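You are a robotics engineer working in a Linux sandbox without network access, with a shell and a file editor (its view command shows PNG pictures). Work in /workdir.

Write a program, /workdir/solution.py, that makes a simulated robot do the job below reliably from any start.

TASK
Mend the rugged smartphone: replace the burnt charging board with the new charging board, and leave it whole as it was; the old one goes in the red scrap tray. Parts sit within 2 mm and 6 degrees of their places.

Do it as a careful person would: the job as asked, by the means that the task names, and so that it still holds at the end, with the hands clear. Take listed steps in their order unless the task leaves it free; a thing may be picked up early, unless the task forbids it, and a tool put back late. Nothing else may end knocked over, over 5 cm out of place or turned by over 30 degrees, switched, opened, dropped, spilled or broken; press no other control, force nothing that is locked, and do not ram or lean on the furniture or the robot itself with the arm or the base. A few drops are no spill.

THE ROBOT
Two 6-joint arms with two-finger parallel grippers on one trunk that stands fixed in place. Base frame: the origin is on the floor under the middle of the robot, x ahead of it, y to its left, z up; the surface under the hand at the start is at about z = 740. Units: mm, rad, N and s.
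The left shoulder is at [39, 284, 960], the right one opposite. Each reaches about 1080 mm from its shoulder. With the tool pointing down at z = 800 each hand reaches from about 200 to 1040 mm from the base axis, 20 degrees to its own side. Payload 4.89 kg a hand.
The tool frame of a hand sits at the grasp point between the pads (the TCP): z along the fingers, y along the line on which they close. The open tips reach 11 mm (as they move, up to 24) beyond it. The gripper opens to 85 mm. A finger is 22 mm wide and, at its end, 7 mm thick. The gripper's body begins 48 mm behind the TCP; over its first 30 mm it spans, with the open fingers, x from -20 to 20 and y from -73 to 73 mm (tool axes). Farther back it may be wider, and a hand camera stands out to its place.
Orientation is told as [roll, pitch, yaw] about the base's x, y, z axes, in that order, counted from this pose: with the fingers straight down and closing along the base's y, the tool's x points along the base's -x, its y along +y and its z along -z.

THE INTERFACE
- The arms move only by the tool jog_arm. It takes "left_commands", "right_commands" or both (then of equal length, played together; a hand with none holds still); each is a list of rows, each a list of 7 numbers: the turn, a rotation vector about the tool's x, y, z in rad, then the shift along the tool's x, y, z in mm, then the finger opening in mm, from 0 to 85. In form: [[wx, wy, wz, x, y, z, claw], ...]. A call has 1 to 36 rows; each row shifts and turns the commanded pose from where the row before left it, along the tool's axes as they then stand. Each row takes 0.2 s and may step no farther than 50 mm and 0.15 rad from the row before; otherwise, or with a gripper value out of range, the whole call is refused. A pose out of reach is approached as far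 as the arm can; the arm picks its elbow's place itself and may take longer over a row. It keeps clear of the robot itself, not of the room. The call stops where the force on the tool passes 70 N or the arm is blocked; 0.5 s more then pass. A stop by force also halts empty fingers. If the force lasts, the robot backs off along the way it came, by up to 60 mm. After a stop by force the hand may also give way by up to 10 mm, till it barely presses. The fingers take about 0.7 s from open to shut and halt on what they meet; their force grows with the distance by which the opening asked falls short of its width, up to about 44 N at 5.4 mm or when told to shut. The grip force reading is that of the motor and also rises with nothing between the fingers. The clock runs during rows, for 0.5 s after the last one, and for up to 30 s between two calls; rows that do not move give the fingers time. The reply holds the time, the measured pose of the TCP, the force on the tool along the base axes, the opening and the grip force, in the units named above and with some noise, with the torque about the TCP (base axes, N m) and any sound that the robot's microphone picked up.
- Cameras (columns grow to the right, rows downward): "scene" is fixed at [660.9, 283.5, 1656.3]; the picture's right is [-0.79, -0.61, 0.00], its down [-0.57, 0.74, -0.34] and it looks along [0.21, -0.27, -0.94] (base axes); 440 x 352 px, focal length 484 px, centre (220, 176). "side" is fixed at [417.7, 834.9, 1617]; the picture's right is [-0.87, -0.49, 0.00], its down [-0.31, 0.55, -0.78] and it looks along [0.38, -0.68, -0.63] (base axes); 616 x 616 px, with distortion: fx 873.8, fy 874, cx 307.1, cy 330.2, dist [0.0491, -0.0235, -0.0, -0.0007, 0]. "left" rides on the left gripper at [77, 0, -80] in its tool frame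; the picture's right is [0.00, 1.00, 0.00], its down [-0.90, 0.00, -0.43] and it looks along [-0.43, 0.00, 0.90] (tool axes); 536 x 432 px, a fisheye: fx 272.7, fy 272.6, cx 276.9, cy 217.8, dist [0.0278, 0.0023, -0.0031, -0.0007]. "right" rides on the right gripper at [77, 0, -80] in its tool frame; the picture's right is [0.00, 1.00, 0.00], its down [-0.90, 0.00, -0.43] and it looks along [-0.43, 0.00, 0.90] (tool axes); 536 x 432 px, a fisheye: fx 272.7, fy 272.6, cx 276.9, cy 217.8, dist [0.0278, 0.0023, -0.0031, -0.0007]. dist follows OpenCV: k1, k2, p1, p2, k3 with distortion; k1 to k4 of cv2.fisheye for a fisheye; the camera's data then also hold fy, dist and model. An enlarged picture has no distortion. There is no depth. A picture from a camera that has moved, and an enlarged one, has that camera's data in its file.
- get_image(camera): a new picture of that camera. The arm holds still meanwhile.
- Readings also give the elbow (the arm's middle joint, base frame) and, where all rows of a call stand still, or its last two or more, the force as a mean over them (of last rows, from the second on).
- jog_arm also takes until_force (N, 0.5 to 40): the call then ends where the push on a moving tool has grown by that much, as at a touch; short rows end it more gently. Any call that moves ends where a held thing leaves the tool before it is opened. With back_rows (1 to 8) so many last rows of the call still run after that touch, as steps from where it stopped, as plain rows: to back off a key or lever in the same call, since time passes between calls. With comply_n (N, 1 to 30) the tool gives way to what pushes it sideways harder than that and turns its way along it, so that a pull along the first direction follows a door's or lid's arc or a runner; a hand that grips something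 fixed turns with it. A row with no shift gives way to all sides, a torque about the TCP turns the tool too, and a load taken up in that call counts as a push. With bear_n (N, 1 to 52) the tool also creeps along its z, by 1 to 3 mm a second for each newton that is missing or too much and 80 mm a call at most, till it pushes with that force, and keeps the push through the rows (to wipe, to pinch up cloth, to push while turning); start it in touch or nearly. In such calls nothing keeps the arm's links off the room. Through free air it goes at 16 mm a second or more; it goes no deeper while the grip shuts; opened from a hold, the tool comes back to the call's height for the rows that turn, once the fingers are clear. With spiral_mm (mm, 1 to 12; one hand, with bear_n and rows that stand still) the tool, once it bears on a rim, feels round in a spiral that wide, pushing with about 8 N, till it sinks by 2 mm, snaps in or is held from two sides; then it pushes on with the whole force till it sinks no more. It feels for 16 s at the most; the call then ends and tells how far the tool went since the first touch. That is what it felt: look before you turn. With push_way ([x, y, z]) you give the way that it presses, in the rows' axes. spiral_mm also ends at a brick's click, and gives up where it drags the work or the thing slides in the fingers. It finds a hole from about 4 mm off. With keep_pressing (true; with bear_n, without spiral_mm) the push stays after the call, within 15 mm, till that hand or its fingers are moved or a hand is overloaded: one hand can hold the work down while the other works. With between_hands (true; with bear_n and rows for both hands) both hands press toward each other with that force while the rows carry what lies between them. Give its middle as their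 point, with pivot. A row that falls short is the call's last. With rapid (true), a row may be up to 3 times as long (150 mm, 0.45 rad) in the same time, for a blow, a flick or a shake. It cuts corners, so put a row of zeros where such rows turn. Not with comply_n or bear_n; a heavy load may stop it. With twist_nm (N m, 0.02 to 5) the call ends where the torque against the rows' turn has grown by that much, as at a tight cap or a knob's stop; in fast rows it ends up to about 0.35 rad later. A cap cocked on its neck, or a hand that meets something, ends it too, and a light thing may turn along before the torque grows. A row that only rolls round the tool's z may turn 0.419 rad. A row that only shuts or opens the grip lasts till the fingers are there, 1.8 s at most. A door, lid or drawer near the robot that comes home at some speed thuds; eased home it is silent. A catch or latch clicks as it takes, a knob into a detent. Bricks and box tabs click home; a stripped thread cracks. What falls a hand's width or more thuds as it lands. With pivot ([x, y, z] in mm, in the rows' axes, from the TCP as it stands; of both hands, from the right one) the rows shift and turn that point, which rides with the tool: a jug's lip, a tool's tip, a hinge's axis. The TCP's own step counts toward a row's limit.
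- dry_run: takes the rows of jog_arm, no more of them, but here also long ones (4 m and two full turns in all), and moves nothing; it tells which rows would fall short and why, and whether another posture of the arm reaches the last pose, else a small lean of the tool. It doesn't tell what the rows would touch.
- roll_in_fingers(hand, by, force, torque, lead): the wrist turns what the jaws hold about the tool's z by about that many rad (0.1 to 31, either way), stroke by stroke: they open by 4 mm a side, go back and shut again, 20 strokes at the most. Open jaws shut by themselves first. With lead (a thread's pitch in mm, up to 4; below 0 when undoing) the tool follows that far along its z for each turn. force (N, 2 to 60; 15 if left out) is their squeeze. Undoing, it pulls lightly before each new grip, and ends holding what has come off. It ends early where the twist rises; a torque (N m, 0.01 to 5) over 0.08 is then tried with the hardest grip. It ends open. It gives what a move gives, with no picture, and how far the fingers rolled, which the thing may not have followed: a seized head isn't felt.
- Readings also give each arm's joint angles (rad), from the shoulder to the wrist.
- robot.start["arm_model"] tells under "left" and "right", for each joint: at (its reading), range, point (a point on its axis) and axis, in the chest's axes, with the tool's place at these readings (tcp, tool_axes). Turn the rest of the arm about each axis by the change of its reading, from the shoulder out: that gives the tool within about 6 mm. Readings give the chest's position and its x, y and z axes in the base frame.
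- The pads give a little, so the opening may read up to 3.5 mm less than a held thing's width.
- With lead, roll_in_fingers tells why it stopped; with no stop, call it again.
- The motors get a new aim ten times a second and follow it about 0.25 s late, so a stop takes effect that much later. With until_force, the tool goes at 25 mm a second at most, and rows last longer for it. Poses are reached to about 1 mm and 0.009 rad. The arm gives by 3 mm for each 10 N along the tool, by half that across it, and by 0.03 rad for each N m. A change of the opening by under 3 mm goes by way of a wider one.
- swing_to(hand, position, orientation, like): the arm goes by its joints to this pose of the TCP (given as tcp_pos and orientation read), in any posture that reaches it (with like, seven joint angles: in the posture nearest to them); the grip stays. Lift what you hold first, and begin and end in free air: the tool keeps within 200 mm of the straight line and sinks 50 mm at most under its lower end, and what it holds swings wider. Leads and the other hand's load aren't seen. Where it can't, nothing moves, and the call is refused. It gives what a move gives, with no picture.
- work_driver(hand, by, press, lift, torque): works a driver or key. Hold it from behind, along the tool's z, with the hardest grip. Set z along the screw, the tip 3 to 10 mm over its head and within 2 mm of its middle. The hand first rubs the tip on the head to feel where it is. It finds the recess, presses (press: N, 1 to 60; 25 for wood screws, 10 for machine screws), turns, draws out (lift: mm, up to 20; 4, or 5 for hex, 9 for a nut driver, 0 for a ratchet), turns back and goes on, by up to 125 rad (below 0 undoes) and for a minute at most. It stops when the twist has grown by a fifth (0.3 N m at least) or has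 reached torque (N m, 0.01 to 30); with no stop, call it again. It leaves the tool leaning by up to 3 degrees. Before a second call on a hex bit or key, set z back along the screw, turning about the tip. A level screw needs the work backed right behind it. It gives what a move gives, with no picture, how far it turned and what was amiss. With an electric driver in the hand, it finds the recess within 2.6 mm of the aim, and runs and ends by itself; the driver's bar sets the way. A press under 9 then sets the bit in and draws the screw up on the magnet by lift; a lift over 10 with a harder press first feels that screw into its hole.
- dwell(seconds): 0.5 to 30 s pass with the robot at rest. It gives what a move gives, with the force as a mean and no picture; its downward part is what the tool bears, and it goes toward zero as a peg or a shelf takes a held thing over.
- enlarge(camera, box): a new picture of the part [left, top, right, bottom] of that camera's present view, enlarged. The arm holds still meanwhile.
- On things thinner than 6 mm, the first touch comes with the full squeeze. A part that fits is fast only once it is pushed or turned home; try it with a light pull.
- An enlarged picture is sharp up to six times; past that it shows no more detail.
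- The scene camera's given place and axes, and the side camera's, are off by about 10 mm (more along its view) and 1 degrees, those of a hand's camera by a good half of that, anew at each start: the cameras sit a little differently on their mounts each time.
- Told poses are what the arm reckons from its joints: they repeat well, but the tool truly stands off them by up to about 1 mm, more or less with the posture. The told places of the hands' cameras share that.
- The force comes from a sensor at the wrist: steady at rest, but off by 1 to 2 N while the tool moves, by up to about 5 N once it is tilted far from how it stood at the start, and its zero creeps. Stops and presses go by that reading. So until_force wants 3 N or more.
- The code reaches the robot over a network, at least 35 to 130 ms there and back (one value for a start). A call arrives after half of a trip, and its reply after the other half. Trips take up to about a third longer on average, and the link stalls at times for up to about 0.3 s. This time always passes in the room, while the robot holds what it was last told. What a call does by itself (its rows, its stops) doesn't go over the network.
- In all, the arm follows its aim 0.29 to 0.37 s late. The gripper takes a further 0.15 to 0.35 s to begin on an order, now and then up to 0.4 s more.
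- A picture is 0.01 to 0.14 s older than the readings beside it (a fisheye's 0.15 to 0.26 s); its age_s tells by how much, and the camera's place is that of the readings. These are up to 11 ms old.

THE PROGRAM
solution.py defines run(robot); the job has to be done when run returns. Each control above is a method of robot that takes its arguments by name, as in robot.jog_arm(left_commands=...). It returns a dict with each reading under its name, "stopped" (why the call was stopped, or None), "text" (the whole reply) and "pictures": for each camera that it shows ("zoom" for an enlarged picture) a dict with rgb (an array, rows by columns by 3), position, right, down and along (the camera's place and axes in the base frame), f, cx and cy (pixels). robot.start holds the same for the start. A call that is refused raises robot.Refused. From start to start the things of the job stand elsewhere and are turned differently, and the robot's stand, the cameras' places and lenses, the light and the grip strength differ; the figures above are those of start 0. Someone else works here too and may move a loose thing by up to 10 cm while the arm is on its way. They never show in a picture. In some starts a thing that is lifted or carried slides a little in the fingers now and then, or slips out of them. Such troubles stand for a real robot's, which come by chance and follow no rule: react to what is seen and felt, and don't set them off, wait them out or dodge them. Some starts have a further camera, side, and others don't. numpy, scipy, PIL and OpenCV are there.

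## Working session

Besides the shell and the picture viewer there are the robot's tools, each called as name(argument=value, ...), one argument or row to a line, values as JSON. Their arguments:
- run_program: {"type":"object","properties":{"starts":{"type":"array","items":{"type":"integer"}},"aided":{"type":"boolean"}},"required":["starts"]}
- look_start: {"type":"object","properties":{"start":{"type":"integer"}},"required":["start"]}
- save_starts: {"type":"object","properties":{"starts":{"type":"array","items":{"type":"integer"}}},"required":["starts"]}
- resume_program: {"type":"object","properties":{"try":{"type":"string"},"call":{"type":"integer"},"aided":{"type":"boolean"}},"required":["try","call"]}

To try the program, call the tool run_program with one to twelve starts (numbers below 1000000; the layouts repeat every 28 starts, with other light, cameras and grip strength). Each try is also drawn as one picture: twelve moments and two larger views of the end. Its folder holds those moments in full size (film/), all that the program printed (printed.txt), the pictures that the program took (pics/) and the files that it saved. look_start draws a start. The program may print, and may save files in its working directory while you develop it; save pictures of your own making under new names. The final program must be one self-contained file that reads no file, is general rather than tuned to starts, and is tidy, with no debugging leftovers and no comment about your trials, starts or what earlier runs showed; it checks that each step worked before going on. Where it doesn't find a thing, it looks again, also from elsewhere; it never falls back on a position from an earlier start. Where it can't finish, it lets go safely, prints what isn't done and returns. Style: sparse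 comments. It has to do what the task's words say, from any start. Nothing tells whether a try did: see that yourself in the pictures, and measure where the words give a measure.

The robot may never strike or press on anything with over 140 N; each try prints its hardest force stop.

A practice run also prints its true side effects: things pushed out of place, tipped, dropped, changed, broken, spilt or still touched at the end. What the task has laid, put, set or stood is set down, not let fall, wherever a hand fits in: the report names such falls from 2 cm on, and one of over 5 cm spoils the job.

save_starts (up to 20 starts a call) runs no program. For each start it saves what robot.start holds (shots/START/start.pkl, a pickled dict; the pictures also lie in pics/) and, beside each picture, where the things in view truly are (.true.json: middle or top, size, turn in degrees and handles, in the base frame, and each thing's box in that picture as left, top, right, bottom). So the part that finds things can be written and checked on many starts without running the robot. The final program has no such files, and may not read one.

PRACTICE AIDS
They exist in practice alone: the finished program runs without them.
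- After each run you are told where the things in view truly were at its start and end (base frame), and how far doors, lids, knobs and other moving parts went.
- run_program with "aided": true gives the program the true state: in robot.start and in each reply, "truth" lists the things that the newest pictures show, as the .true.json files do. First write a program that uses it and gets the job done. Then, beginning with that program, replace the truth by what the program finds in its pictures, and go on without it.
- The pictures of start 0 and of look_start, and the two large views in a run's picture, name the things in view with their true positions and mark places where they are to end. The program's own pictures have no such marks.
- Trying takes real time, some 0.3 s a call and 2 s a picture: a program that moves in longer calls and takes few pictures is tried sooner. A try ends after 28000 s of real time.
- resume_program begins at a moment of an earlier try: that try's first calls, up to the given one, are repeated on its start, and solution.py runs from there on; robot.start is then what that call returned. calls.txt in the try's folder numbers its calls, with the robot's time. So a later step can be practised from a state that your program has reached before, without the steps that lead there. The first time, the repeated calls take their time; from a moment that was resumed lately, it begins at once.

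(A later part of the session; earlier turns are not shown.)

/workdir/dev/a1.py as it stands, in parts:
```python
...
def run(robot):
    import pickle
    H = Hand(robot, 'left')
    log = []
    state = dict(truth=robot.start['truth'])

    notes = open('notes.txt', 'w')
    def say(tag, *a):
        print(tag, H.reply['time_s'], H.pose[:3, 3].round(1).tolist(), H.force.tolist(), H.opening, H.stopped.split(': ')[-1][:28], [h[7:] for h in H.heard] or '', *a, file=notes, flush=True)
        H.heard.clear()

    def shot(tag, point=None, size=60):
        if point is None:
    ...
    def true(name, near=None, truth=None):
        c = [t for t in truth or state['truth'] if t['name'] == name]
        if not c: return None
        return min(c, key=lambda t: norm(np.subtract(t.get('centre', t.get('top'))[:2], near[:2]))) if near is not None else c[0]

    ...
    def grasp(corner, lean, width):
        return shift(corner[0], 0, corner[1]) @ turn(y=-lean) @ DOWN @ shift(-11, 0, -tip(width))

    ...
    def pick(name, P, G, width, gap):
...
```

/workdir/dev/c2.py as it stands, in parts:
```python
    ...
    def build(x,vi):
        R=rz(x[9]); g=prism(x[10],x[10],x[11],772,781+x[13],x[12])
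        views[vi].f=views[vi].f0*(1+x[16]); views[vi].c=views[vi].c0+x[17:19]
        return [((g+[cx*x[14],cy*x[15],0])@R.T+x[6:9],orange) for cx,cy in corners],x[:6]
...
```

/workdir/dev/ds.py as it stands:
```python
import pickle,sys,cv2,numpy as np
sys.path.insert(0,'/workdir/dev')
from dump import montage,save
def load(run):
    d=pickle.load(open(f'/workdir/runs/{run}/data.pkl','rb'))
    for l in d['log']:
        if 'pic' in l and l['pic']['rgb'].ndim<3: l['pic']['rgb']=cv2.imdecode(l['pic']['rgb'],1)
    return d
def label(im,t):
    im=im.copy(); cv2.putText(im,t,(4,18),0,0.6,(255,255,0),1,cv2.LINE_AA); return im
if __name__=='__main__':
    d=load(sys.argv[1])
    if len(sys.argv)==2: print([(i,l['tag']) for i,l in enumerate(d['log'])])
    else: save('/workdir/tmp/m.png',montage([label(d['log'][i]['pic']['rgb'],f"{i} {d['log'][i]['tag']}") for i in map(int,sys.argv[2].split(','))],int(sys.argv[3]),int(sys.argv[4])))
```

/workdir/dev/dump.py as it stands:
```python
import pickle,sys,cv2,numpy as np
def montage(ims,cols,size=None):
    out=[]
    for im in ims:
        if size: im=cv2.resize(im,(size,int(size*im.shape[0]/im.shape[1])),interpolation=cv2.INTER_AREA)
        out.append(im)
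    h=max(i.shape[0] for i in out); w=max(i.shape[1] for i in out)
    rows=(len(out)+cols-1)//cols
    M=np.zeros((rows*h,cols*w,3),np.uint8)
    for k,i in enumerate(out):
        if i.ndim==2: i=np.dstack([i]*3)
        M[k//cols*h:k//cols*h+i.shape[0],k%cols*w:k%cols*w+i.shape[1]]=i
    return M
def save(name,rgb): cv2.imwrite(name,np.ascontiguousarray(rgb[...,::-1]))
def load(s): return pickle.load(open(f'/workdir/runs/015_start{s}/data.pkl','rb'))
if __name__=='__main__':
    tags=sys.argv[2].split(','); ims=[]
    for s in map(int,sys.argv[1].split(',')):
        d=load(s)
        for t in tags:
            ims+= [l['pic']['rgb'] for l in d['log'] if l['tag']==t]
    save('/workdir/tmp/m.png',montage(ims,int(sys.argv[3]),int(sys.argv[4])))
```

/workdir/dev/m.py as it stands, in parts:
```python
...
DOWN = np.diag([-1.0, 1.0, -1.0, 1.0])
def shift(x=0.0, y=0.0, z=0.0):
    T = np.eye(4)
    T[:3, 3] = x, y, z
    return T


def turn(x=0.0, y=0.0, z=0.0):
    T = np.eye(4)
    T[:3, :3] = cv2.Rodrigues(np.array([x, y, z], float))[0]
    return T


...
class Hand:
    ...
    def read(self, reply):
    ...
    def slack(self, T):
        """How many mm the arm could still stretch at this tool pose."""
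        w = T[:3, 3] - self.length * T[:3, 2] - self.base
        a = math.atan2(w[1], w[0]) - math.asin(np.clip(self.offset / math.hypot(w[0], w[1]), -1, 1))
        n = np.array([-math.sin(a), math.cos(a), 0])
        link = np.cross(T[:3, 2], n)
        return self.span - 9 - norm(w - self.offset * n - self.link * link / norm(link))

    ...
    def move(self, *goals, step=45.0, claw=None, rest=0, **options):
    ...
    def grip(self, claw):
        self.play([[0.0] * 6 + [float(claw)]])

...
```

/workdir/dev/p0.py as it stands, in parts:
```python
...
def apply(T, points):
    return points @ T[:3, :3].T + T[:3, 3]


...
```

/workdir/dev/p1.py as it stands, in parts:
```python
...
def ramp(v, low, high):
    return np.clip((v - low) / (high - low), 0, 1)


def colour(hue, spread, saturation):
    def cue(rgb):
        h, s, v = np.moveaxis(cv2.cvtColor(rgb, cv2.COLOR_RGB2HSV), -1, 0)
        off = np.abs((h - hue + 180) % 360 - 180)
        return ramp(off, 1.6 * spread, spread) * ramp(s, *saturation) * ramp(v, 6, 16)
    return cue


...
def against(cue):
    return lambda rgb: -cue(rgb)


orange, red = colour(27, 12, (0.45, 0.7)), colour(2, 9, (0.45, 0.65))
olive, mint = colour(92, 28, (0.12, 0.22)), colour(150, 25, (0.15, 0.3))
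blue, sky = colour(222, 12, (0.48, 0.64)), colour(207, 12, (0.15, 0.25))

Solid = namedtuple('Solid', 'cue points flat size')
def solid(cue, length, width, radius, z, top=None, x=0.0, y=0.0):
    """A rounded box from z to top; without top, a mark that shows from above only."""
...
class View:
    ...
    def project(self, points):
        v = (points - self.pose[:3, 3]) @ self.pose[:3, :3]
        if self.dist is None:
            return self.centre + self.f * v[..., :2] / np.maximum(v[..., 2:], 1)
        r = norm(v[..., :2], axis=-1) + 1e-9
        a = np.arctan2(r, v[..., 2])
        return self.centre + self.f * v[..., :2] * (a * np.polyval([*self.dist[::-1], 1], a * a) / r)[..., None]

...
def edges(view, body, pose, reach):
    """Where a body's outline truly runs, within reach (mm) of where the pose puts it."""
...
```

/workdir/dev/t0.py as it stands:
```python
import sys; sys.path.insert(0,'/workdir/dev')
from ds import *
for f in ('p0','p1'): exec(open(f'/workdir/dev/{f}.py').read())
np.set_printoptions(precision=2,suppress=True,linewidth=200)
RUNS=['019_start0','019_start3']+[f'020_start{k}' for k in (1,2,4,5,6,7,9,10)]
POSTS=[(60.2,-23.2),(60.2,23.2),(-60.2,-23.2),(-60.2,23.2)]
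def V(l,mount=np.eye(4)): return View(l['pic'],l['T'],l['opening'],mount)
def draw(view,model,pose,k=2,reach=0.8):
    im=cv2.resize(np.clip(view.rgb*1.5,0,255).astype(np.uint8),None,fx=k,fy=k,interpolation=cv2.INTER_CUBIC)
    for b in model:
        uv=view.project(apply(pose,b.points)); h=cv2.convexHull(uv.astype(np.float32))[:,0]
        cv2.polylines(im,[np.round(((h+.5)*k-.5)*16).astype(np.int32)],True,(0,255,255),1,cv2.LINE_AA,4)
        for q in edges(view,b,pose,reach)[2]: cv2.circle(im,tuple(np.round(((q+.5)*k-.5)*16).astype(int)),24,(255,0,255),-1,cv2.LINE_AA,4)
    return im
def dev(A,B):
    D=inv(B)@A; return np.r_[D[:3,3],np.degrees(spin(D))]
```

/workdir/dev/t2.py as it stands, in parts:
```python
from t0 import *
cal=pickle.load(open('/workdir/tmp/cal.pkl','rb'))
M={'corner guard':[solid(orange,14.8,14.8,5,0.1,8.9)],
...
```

View /workdir/tmp/m.png

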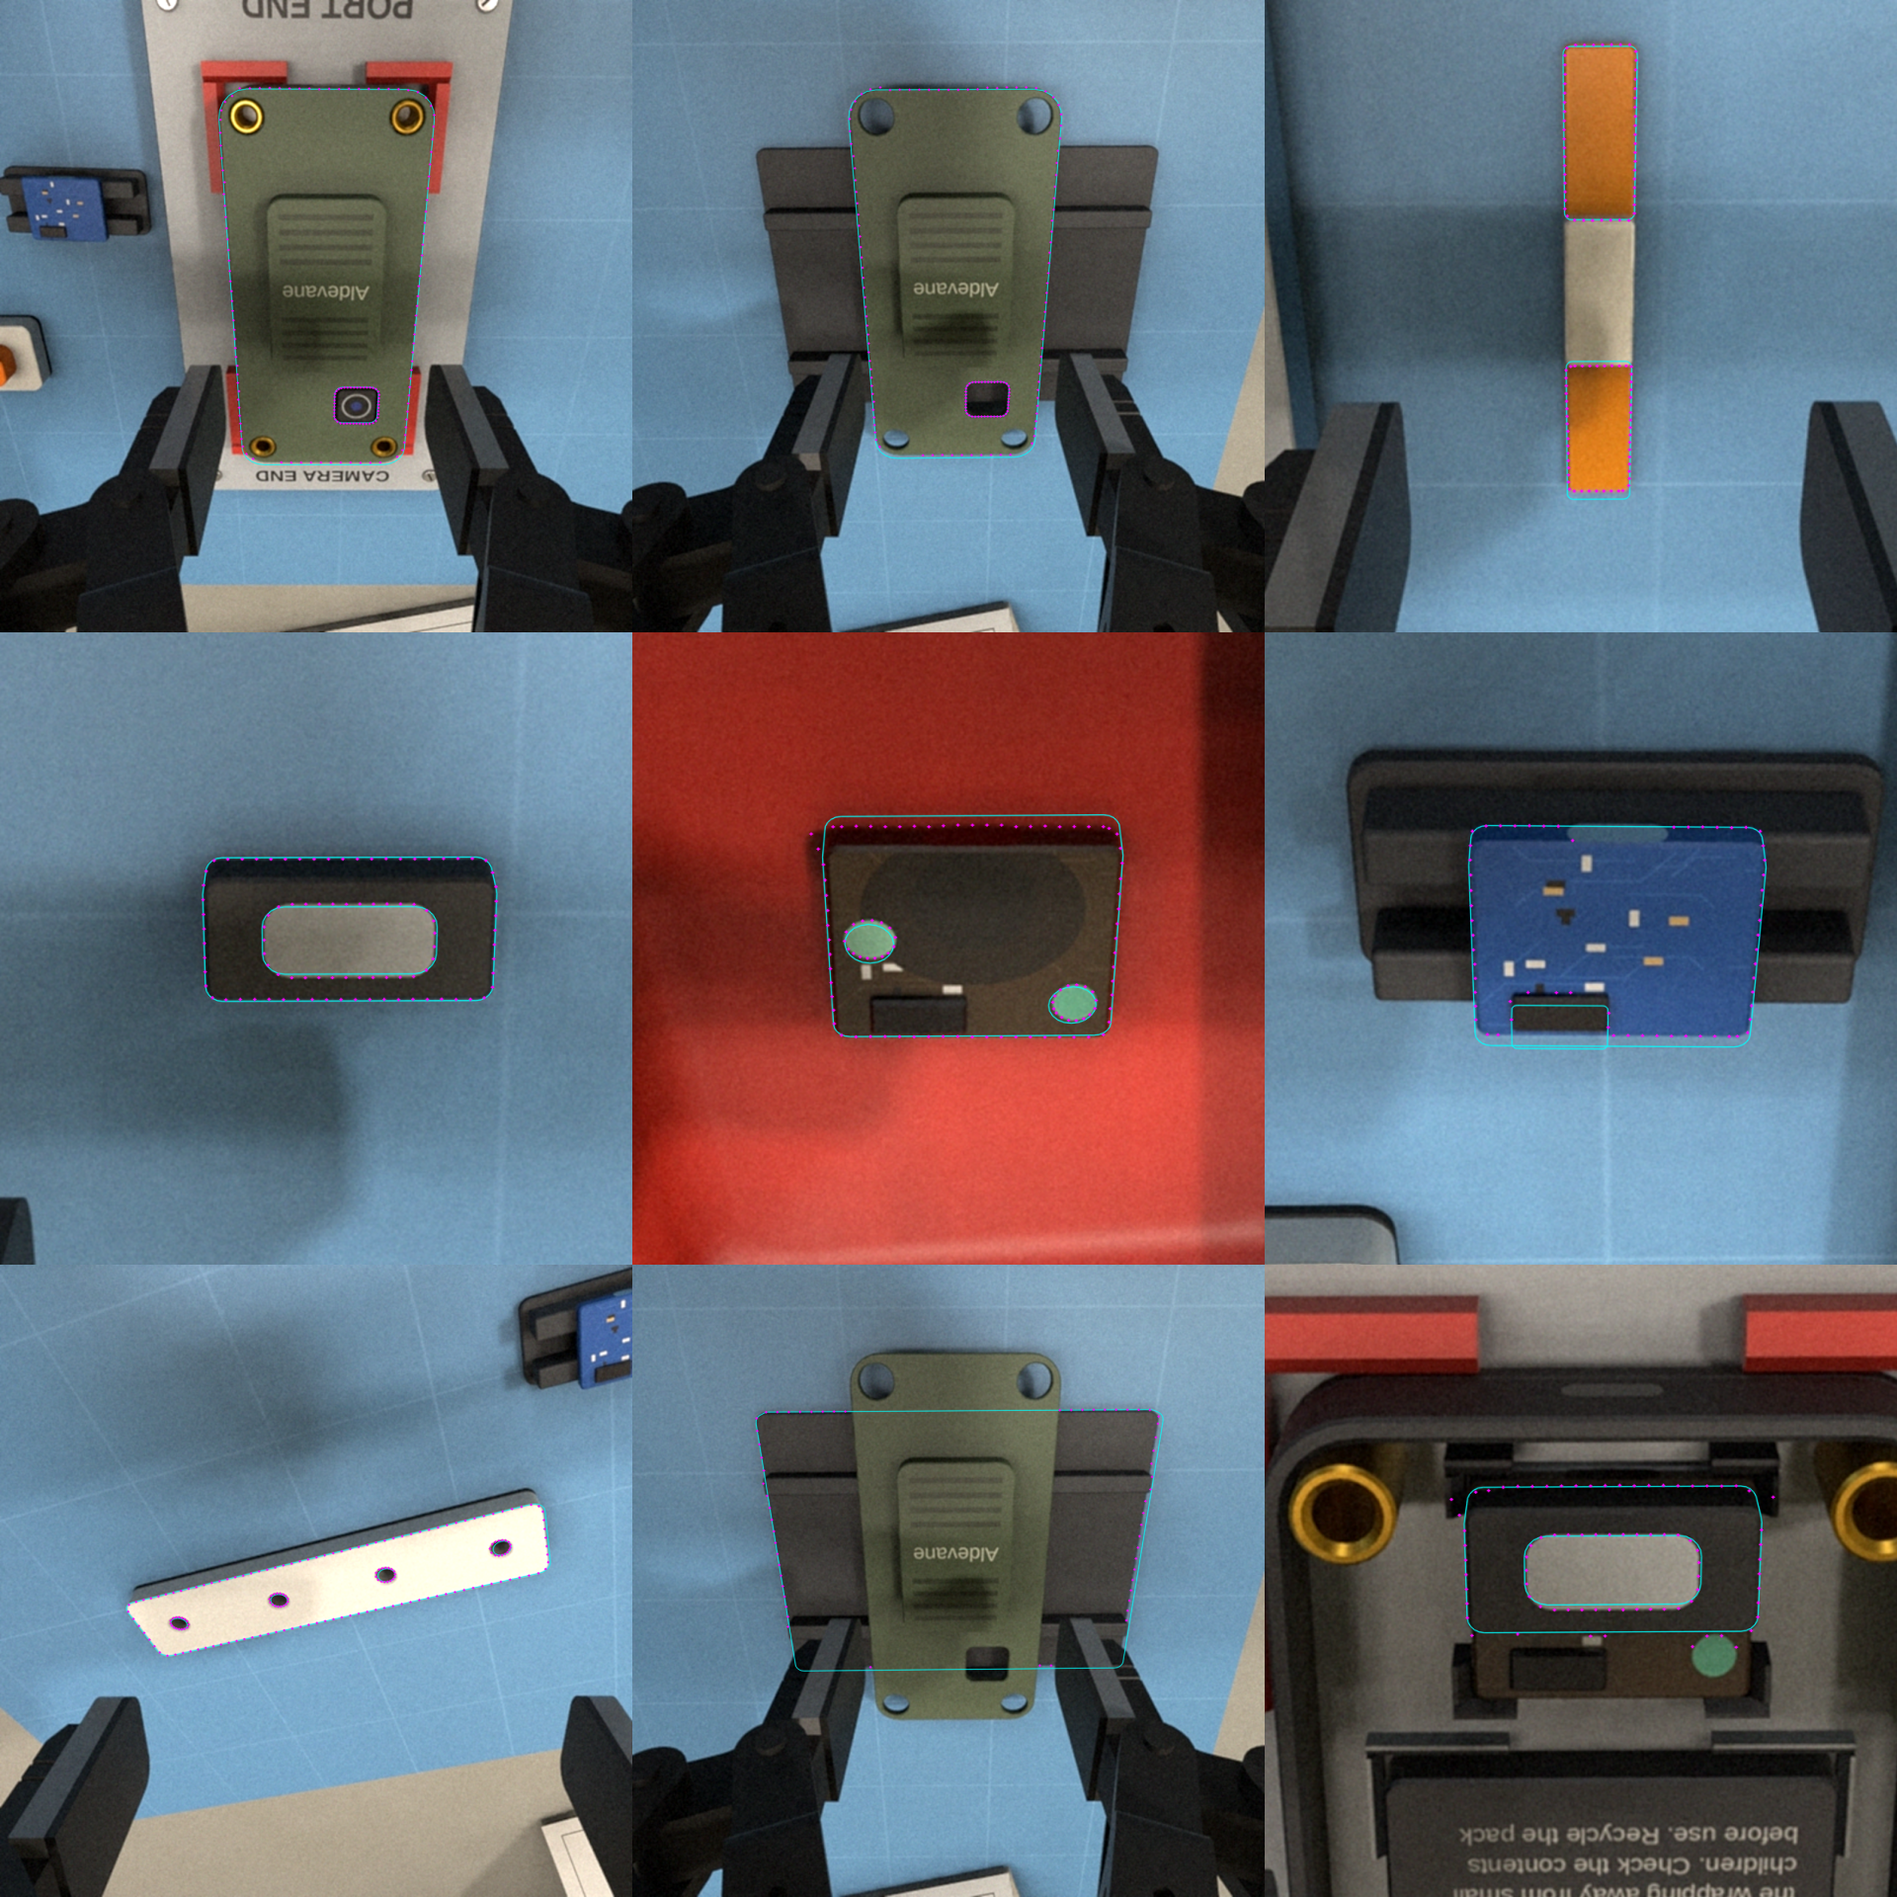

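```bash
cd /workdir; grep -nE 'enlarge|get_image' runs/020_start7/calls.txt | sed -n '34p'; python3 - <<'E'
src=open('dev/a1.py').read()
head=src[:src.index("    try:\n        T0")]
body='''    try:
        X, Y = 787, 150
        R = Hand(robot, 'right'); R.move(shift(450, -450, 1100) @ DOWN)
        H.move(shift(X - 60, Y - 60, 1000) @ DOWN, rest=3, claw=85); shot('high'); T0 = state['truth']
        def around(tag, c, size, n=6):
            for yaw, lean, h in [(0, 0, 70), (0, .45, 70), (1.57, .2, 70), (-1.57, .2, 70), (-2.9, -.1, 70), (0, -.4, 80)][:n]:
                V = shift(*c) @ turn(z=yaw) @ turn(y=-lean) @ shift(z=h) @ DOWN
                if H.slack(V) < 0: continue
                H.move(V, rest=3, claw=85); shot(tag, c, size)
            H.move(shift(*c) @ shift(z=80) @ DOWN)
        around('cable', [X - 7, Y + 100, 742], 100)
        around('speaker', [X - 20, Y + 145, 742], 50)
        around('cover', [X - 40, Y + 245, 752], 190, 4)
        around('burnt', [X - 49, Y, 762], 80)
        around('inside', [X, Y, 762], 220)
        b = true('charging board', truth=T0)
        around('new', b['centre'], 70)
        hole = shift(X + 35, Y - 130, 750)
        G = pick('corner guard', hole, grasp((-11, 1), 0, 15), 14.8, 26)
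        for k in range(3):
            c = [X - 110, Y + 110, 745]
            H.move(shift(c[0], c[1], 816) @ DOWN); H.grip(30); H.move(shift(c[0], c[1], 900) @ DOWN, rest=3, claw=85); shot('dropped')
            t = true('corner guard', c); say('guard', t)
            around('guard', t['centre'], 45)
            break
    finally:
        pickle.dump(dict(log=log, X=X, Y=Y), open('data.pkl', 'wb'))
'''
open('solution.py','w').write(open('dev/m.py').read()+head+body)
E
sed -i "s/state = dict(truth=robot.start\['truth'\])/state = dict(truth=robot.start.get('truth'))/" solution.py
```

```text
186:186 253.4 s enlarge
```

resume_program(
  try="020_start7",
  call=186,
  aided=true,
)

```text
start 7: the program ran to its end; ended at 439 s after 104 calls; force stops 0; side effects: none; picture: runs/022_start7/film.png
truly, at the start (base frame, mm): charging board middle [760.0, 60.0, 753.0], turned -91.0 degrees; back cover middle [787.0, 150.0, 774.0], turned -90.0 degrees; rugged phone frame middle [787.0, 150.0, 763.0], turned -90.0 degrees; camera module middle [828.0, 162.0, 768.0], turned -90.0 degrees; corner guard middle [847.0, 173.0, 774.0], turned -90.0 degrees; corner guard middle [847.0, 127.0, 774.0], turned -90.0 degrees; corner guard middle [727.0, 173.0, 774.0], turned -90.0 degrees; corner guard middle [727.0, 127.0, 774.0], turned -90.0 degrees; red scrap tray top [633.0, 151.0, 744.0], turned 5.0 degrees; cover rest middle [747.0, 395.0, 745.0], turned -90.0 degrees; pin block middle [822.0, -40.0, 745.0], turned -90.0 degrees; scrap tray middle [633.0, 151.0, 752.0], turned 5.0 degrees; spares rest middle [760.0, 60.0, 745.0], turned -91.0 degrees; yellow lead middle [681.0, -417.0, 742.0]; yellow small plug middle [799.0, -394.0, 744.0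], turned -90.0 degrees; loan phone middle [926.0, -355.0, 773.0], turned -90.0 degrees
truly, at the end (base frame, mm): phone battery middle [781.0, 150.0, 761.0], turned -90.0 degrees; charging board middle [760.0, 60.0, 753.0], turned -91.0 degrees; back cover middle [747.0, 394.0, 756.0], turned -90.0 degrees; rugged phone frame middle [787.0, 150.0, 763.0], turned -90.0 degrees; main board middle [826.0, 150.0, 761.0], turned -90.0 degrees; camera module middle [828.0, 162.0, 768.0], turned -90.0 degrees; loudspeaker middle [767.0, 295.0, 743.0], turned -90.0 degrees; link cable middle [780.0, 250.0, 742.0], turned -90.0 degrees; corner guard middle [822.0, -21.0, 751.0], turned -90.0 degrees; corner guard middle [677.0, 259.0, 747.0], turned -90.0 degrees; corner guard middle [822.0, -100.0, 751.0], turned -90.0 degrees; corner guard middle [822.0, -60.0, 751.0], turned -90.0 degrees; burnt charging board middle [738.0, 150.0, 762.0], turned -90.0 degrees; red scrap tray top [633.0, 151.0, 744.0], turned 5.0 degrees; scrap tray middle [633.0, 151.0, 752.0], turned 5.0 degrees; cover rest middle [747.0, 395.0, 745.0], turned -90.0 degrees
```

```bash
cd /workdir; cat runs/022_start7/notes.txt | cut -c1-250; python3 dev/ds.py 022_start7; python3 - <<'E'
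import sys; sys.path.insert(0,'dev')
from ds import *
L=load('022_start7')['log']
pick=[]
for tag,ks in (('cable',(2,)),('inside',(0,2)),('burnt',(0,2,3)),('new',(0,2)),('guard',(0,1,2,4))):
    c=[l for l in L if l['tag']==tag]; pick+=[label(c[k]['pic']['rgb'],tag) for k in ks]
save('tmp/m.png',montage([np.clip(p*1.4,0,255).astype(np.uint8) for p in pick],4,480))
E
```

```text
grip corner guard 406.4 [821.8, 19.8, 775.3] [0.4, -0.4, 0.6] 14.8   2 [-0.2 -0.2 -0.2] 
guard 414.9 [676.5, 259.4, 900.3] [0.6, -0.1, -0.3] 85.2   {'name': 'corner guard', 'centre': [677.0, 259.0, 747.0], 'size': [15.0, 15.0, 15.0], 'yaw': -90.0, 'tilt': 0, 'foot_top_z': [740.0, 755.0]}
[(0, 'high'), (1, 'cable'), (2, 'cable'), (3, 'cable'), (4, 'cable'), (5, 'cable'), (6, 'cable'), (7, 'speaker'), (8, 'speaker'), (9, 'speaker'), (10, 'speaker'), (11, 'speaker'), (12, 'speaker'), (13, 'cover'), (14, 'cover'), (15, 'cover'), (16, 'cover'), (17, 'burnt'), (18, 'burnt'), (19, 'burnt'), (20, 'burnt'), (21, 'burnt'), (22, 'burnt'), (23, 'inside'), (24, 'inside'), (25, 'inside'), (26, 'inside'), (27, 'inside'), (28, 'inside'), (29, 'new'), (30, 'new'), (31, 'new'), (32, 'new'), (33, 'new'), (34, 'new'), (35, 'look corner guard'), (36, 'lifted corner guard'), (37, 'dropped'), (38, 'guard'), (39, 'guard'), (40, 'guard'), (41, 'guard'), (42, 'guard'), (43, 'guard')]
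```

View /workdir/tmp/m.png

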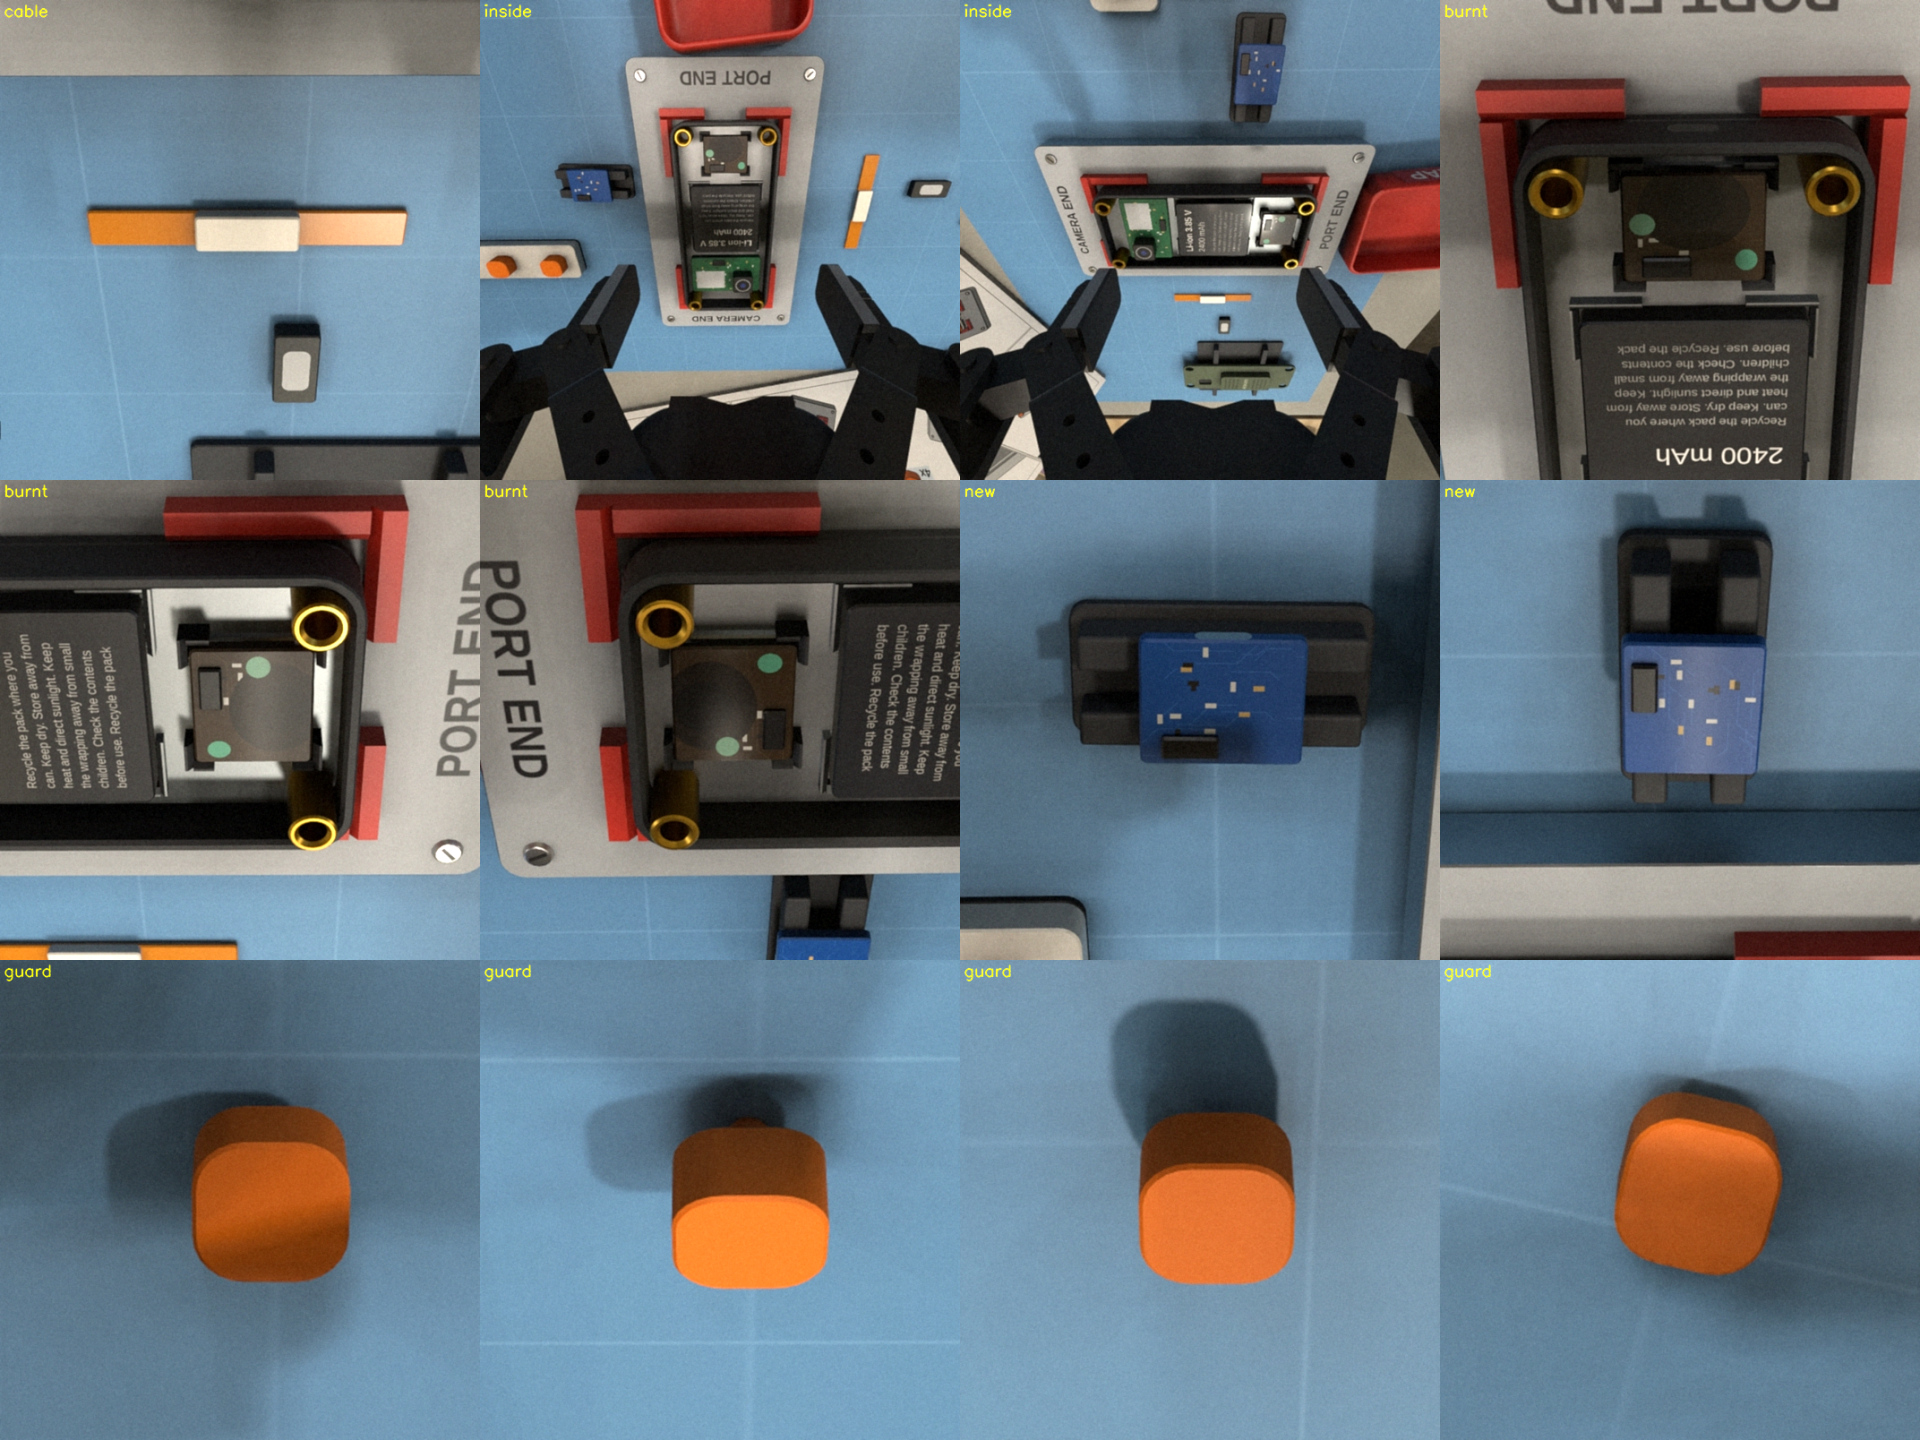

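```bash
cd /workdir/dev; python3 - <<'E'
s=open('p1.py').read()
s=s.replace("""orange, red = colour(27, 12, (0.45, 0.7)), colour(2, 9, (0.45, 0.65))
olive, mint = colour(92, 28, (0.12, 0.22)), colour(150, 25, (0.15, 0.3))
blue, sky = colour(222, 12, (0.48, 0.64)), colour(207, 12, (0.15, 0.25))
""","""def blue(rgb):
    return 1.2 * ramp((rgb[..., 2] - rgb[..., 1]) / (rgb[..., 2] + 8), 0.12, 0.48)


orange, red = colour(26, 12, (0.27, 0.65)), colour(2, 9, (0.3, 0.6))
olive, mint = colour(92, 28, (0.1, 0.22)), colour(150, 25, (0.15, 0.3))
mat = colour(207, 12, (0.15, 0.25))
""").replace("    return lambda rgb: -cue(rgb)\n\n\n","    return lambda rgb: -cue(rgb)\n\n\n")
open('p1.py','w').write(s)
E
cat > t3.py <<'E'
from t0 import *
cal=pickle.load(open('/workdir/tmp/cal.pkl','rb')); m,ph=cal['020_start7']
L=load('022_start7')['log']; L0=load('020_start7')['log']
def shape(tag,build,x0,P,views=None,fz=False):
    views=views or [V(l,m) for l in L if l['tag']==tag]
    n=len(x0); x=np.r_[x0,np.zeros(4+2*len(views))]
    def un(x,k): return build(*x[:n]), shift(x[n]+x[n+4+2*k],x[n+1]+x[n+5+2*k],0 if fz else x[n+2])@P@turn(z=x[n+3]/50)
    for reach in (2.5,1.5,1,.8,.8):
        F=[]
        for k,v in enumerate(views):
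            mod,T=un(x,k); F.append([edges(v,b,T,reach) for b in mod])
        def res(x):
            out=[]
            for k,v in enumerate(views):
                mod,T=un(x,k)
                for b,e in zip(mod,F[k]):
                    h=cv2.convexHull(v.project(apply(T,b.points)).astype(np.float32)*100)
                    out+=[cv2.pointPolygonTest(h,(float(q[0]*100),float(q[1]*100)),True)/100/s for q,s in zip(e[2],e[3])]
            return np.r_[out,x[n+4:]*1.0,(x[:n]-x0)*.1]
        x=least_squares(res,x,loss='cauchy',f_scale=reach/5,diff_step=None,jac=lambda x:np.stack([(res(x+e*.02)-res(x-e*.02))/.04 for e in np.eye(len(x))],1),max_nfev=5).x
    r=res(x); print(tag,x[:n],'pose',x[n:n+4],'mad %.3f'%np.median(abs(r)),len(r),'/',sum(e[4] for f in F for e in f),'viewoff',abs(x[n+4:]).max().round(2))
    return [draw(v,*un(x,k),2) for k,v in enumerate(views)]
X,Y=787,150
ims=[]
ims+=shape('cable',lambda a,b,w,t:[solid(orange,a-b,w,.4,0,t,s*(a+b)/2) for s in(-1,1)],[37,12,10,1],shift(780,250,740.3))[2:3]
shape('speaker',lambda a,b,r,z,l,w,h,r2,x:[solid(light,a,b,r,z,None,x),solid(dark,l,w,r2,0,h)],[6.6,15.6,2,5,12,26,5,1.5,0],shift(767,295,740.3))
shape('cover',lambda l,w,r,h,a,b,x,y,z:[solid(olive,l,w,r,0,h),solid(against(olive),a,b,3,z,None,x,y)],[136,62,8,3,16,16,41,12,1.5],shift(747,394.4,751))
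ims+=shape('new',lambda l,w,r,h,a,b,x,y,z:[solid(blue,l,w,r,0,h),solid(against(blue),a,b,.4,h,z,x,y)],[22,26,1.5,3,4,9,8,-5,5],shift(760,60,751)@turn(z=rad(-1)))[2:3]
ims+=shape('burnt',lambda d1,x1,y1,d2,x2,y2,z:[solid(mint,d1,d1,d1/2,z,None,x1,y1),solid(mint,d2,d2,d2/2,z,None,x2,y2)],[4.4,-.5,-9.3,4.2,6.8,9.3,3],shift(738,150,760),fz=True)[2:3]
ims+=shape('guard',lambda l,r,a,b:[solid(orange,l,l,r,a,b)],[15,5,0.1,8.9],shift(677,259,746.3))[1:2]
shape('block',lambda l,w,r,d,a,b:[solid(light,l,w,r,10)]+[solid(dark,d,d,d/2,10,None,0,y) for y in (-a,-b,a,b)],[30,150,4,6,60,20],shift(822,-40,740),[V(L0[6],m)],True)
save('/workdir/tmp/m.png',montage([i[236:836,236:836] for i in ims],4,480))
E
python3 t3.py
```

```text
cable [36.81 12.07  9.8   0.37] pose [ 0.32  0.15  0.88 -0.2 ] mad 0.042 633 / 636 viewoff 0.15
speaker [ 7.19 15.23  2.31  5.19 12.1  26.06  4.76  1.43 -0.04] pose [ 0.38  0.11 -0.67 -0.23] mad 0.022 558 / 546 viewoff 0.33
cover [136.    61.84   8.53   0.05  15.89  15.97  41.08  12.     0.05] pose [-0.06 -0.1   2.13 -0.31] mad 0.056 629 / 620 viewoff 0.26
new [21.86 25.83  1.2   2.71  4.03  8.99  7.52 -5.    3.71] pose [ 0.09  0.61  0.22 -0.53] mad 0.050 507 / 522 viewoff 0.39
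burnt [ 4.53 -0.34 -9.54  4.23  6.64  9.53  3.14] pose [  -0.12    0.36 -123.95   -1.33] mad 0.030 147 / 192 viewoff 0.27
guard [15.    5.    0.32  8.68] pose [ 0.44  0.28 -0.69 -0.15] mad 0.014 286 / 270 viewoff 0.27
block [ 30. 150.   4.   6.  60.  20.] pose [0. 0. 0. 0.] mad 0.147 182 / 174 viewoff 0.0
```

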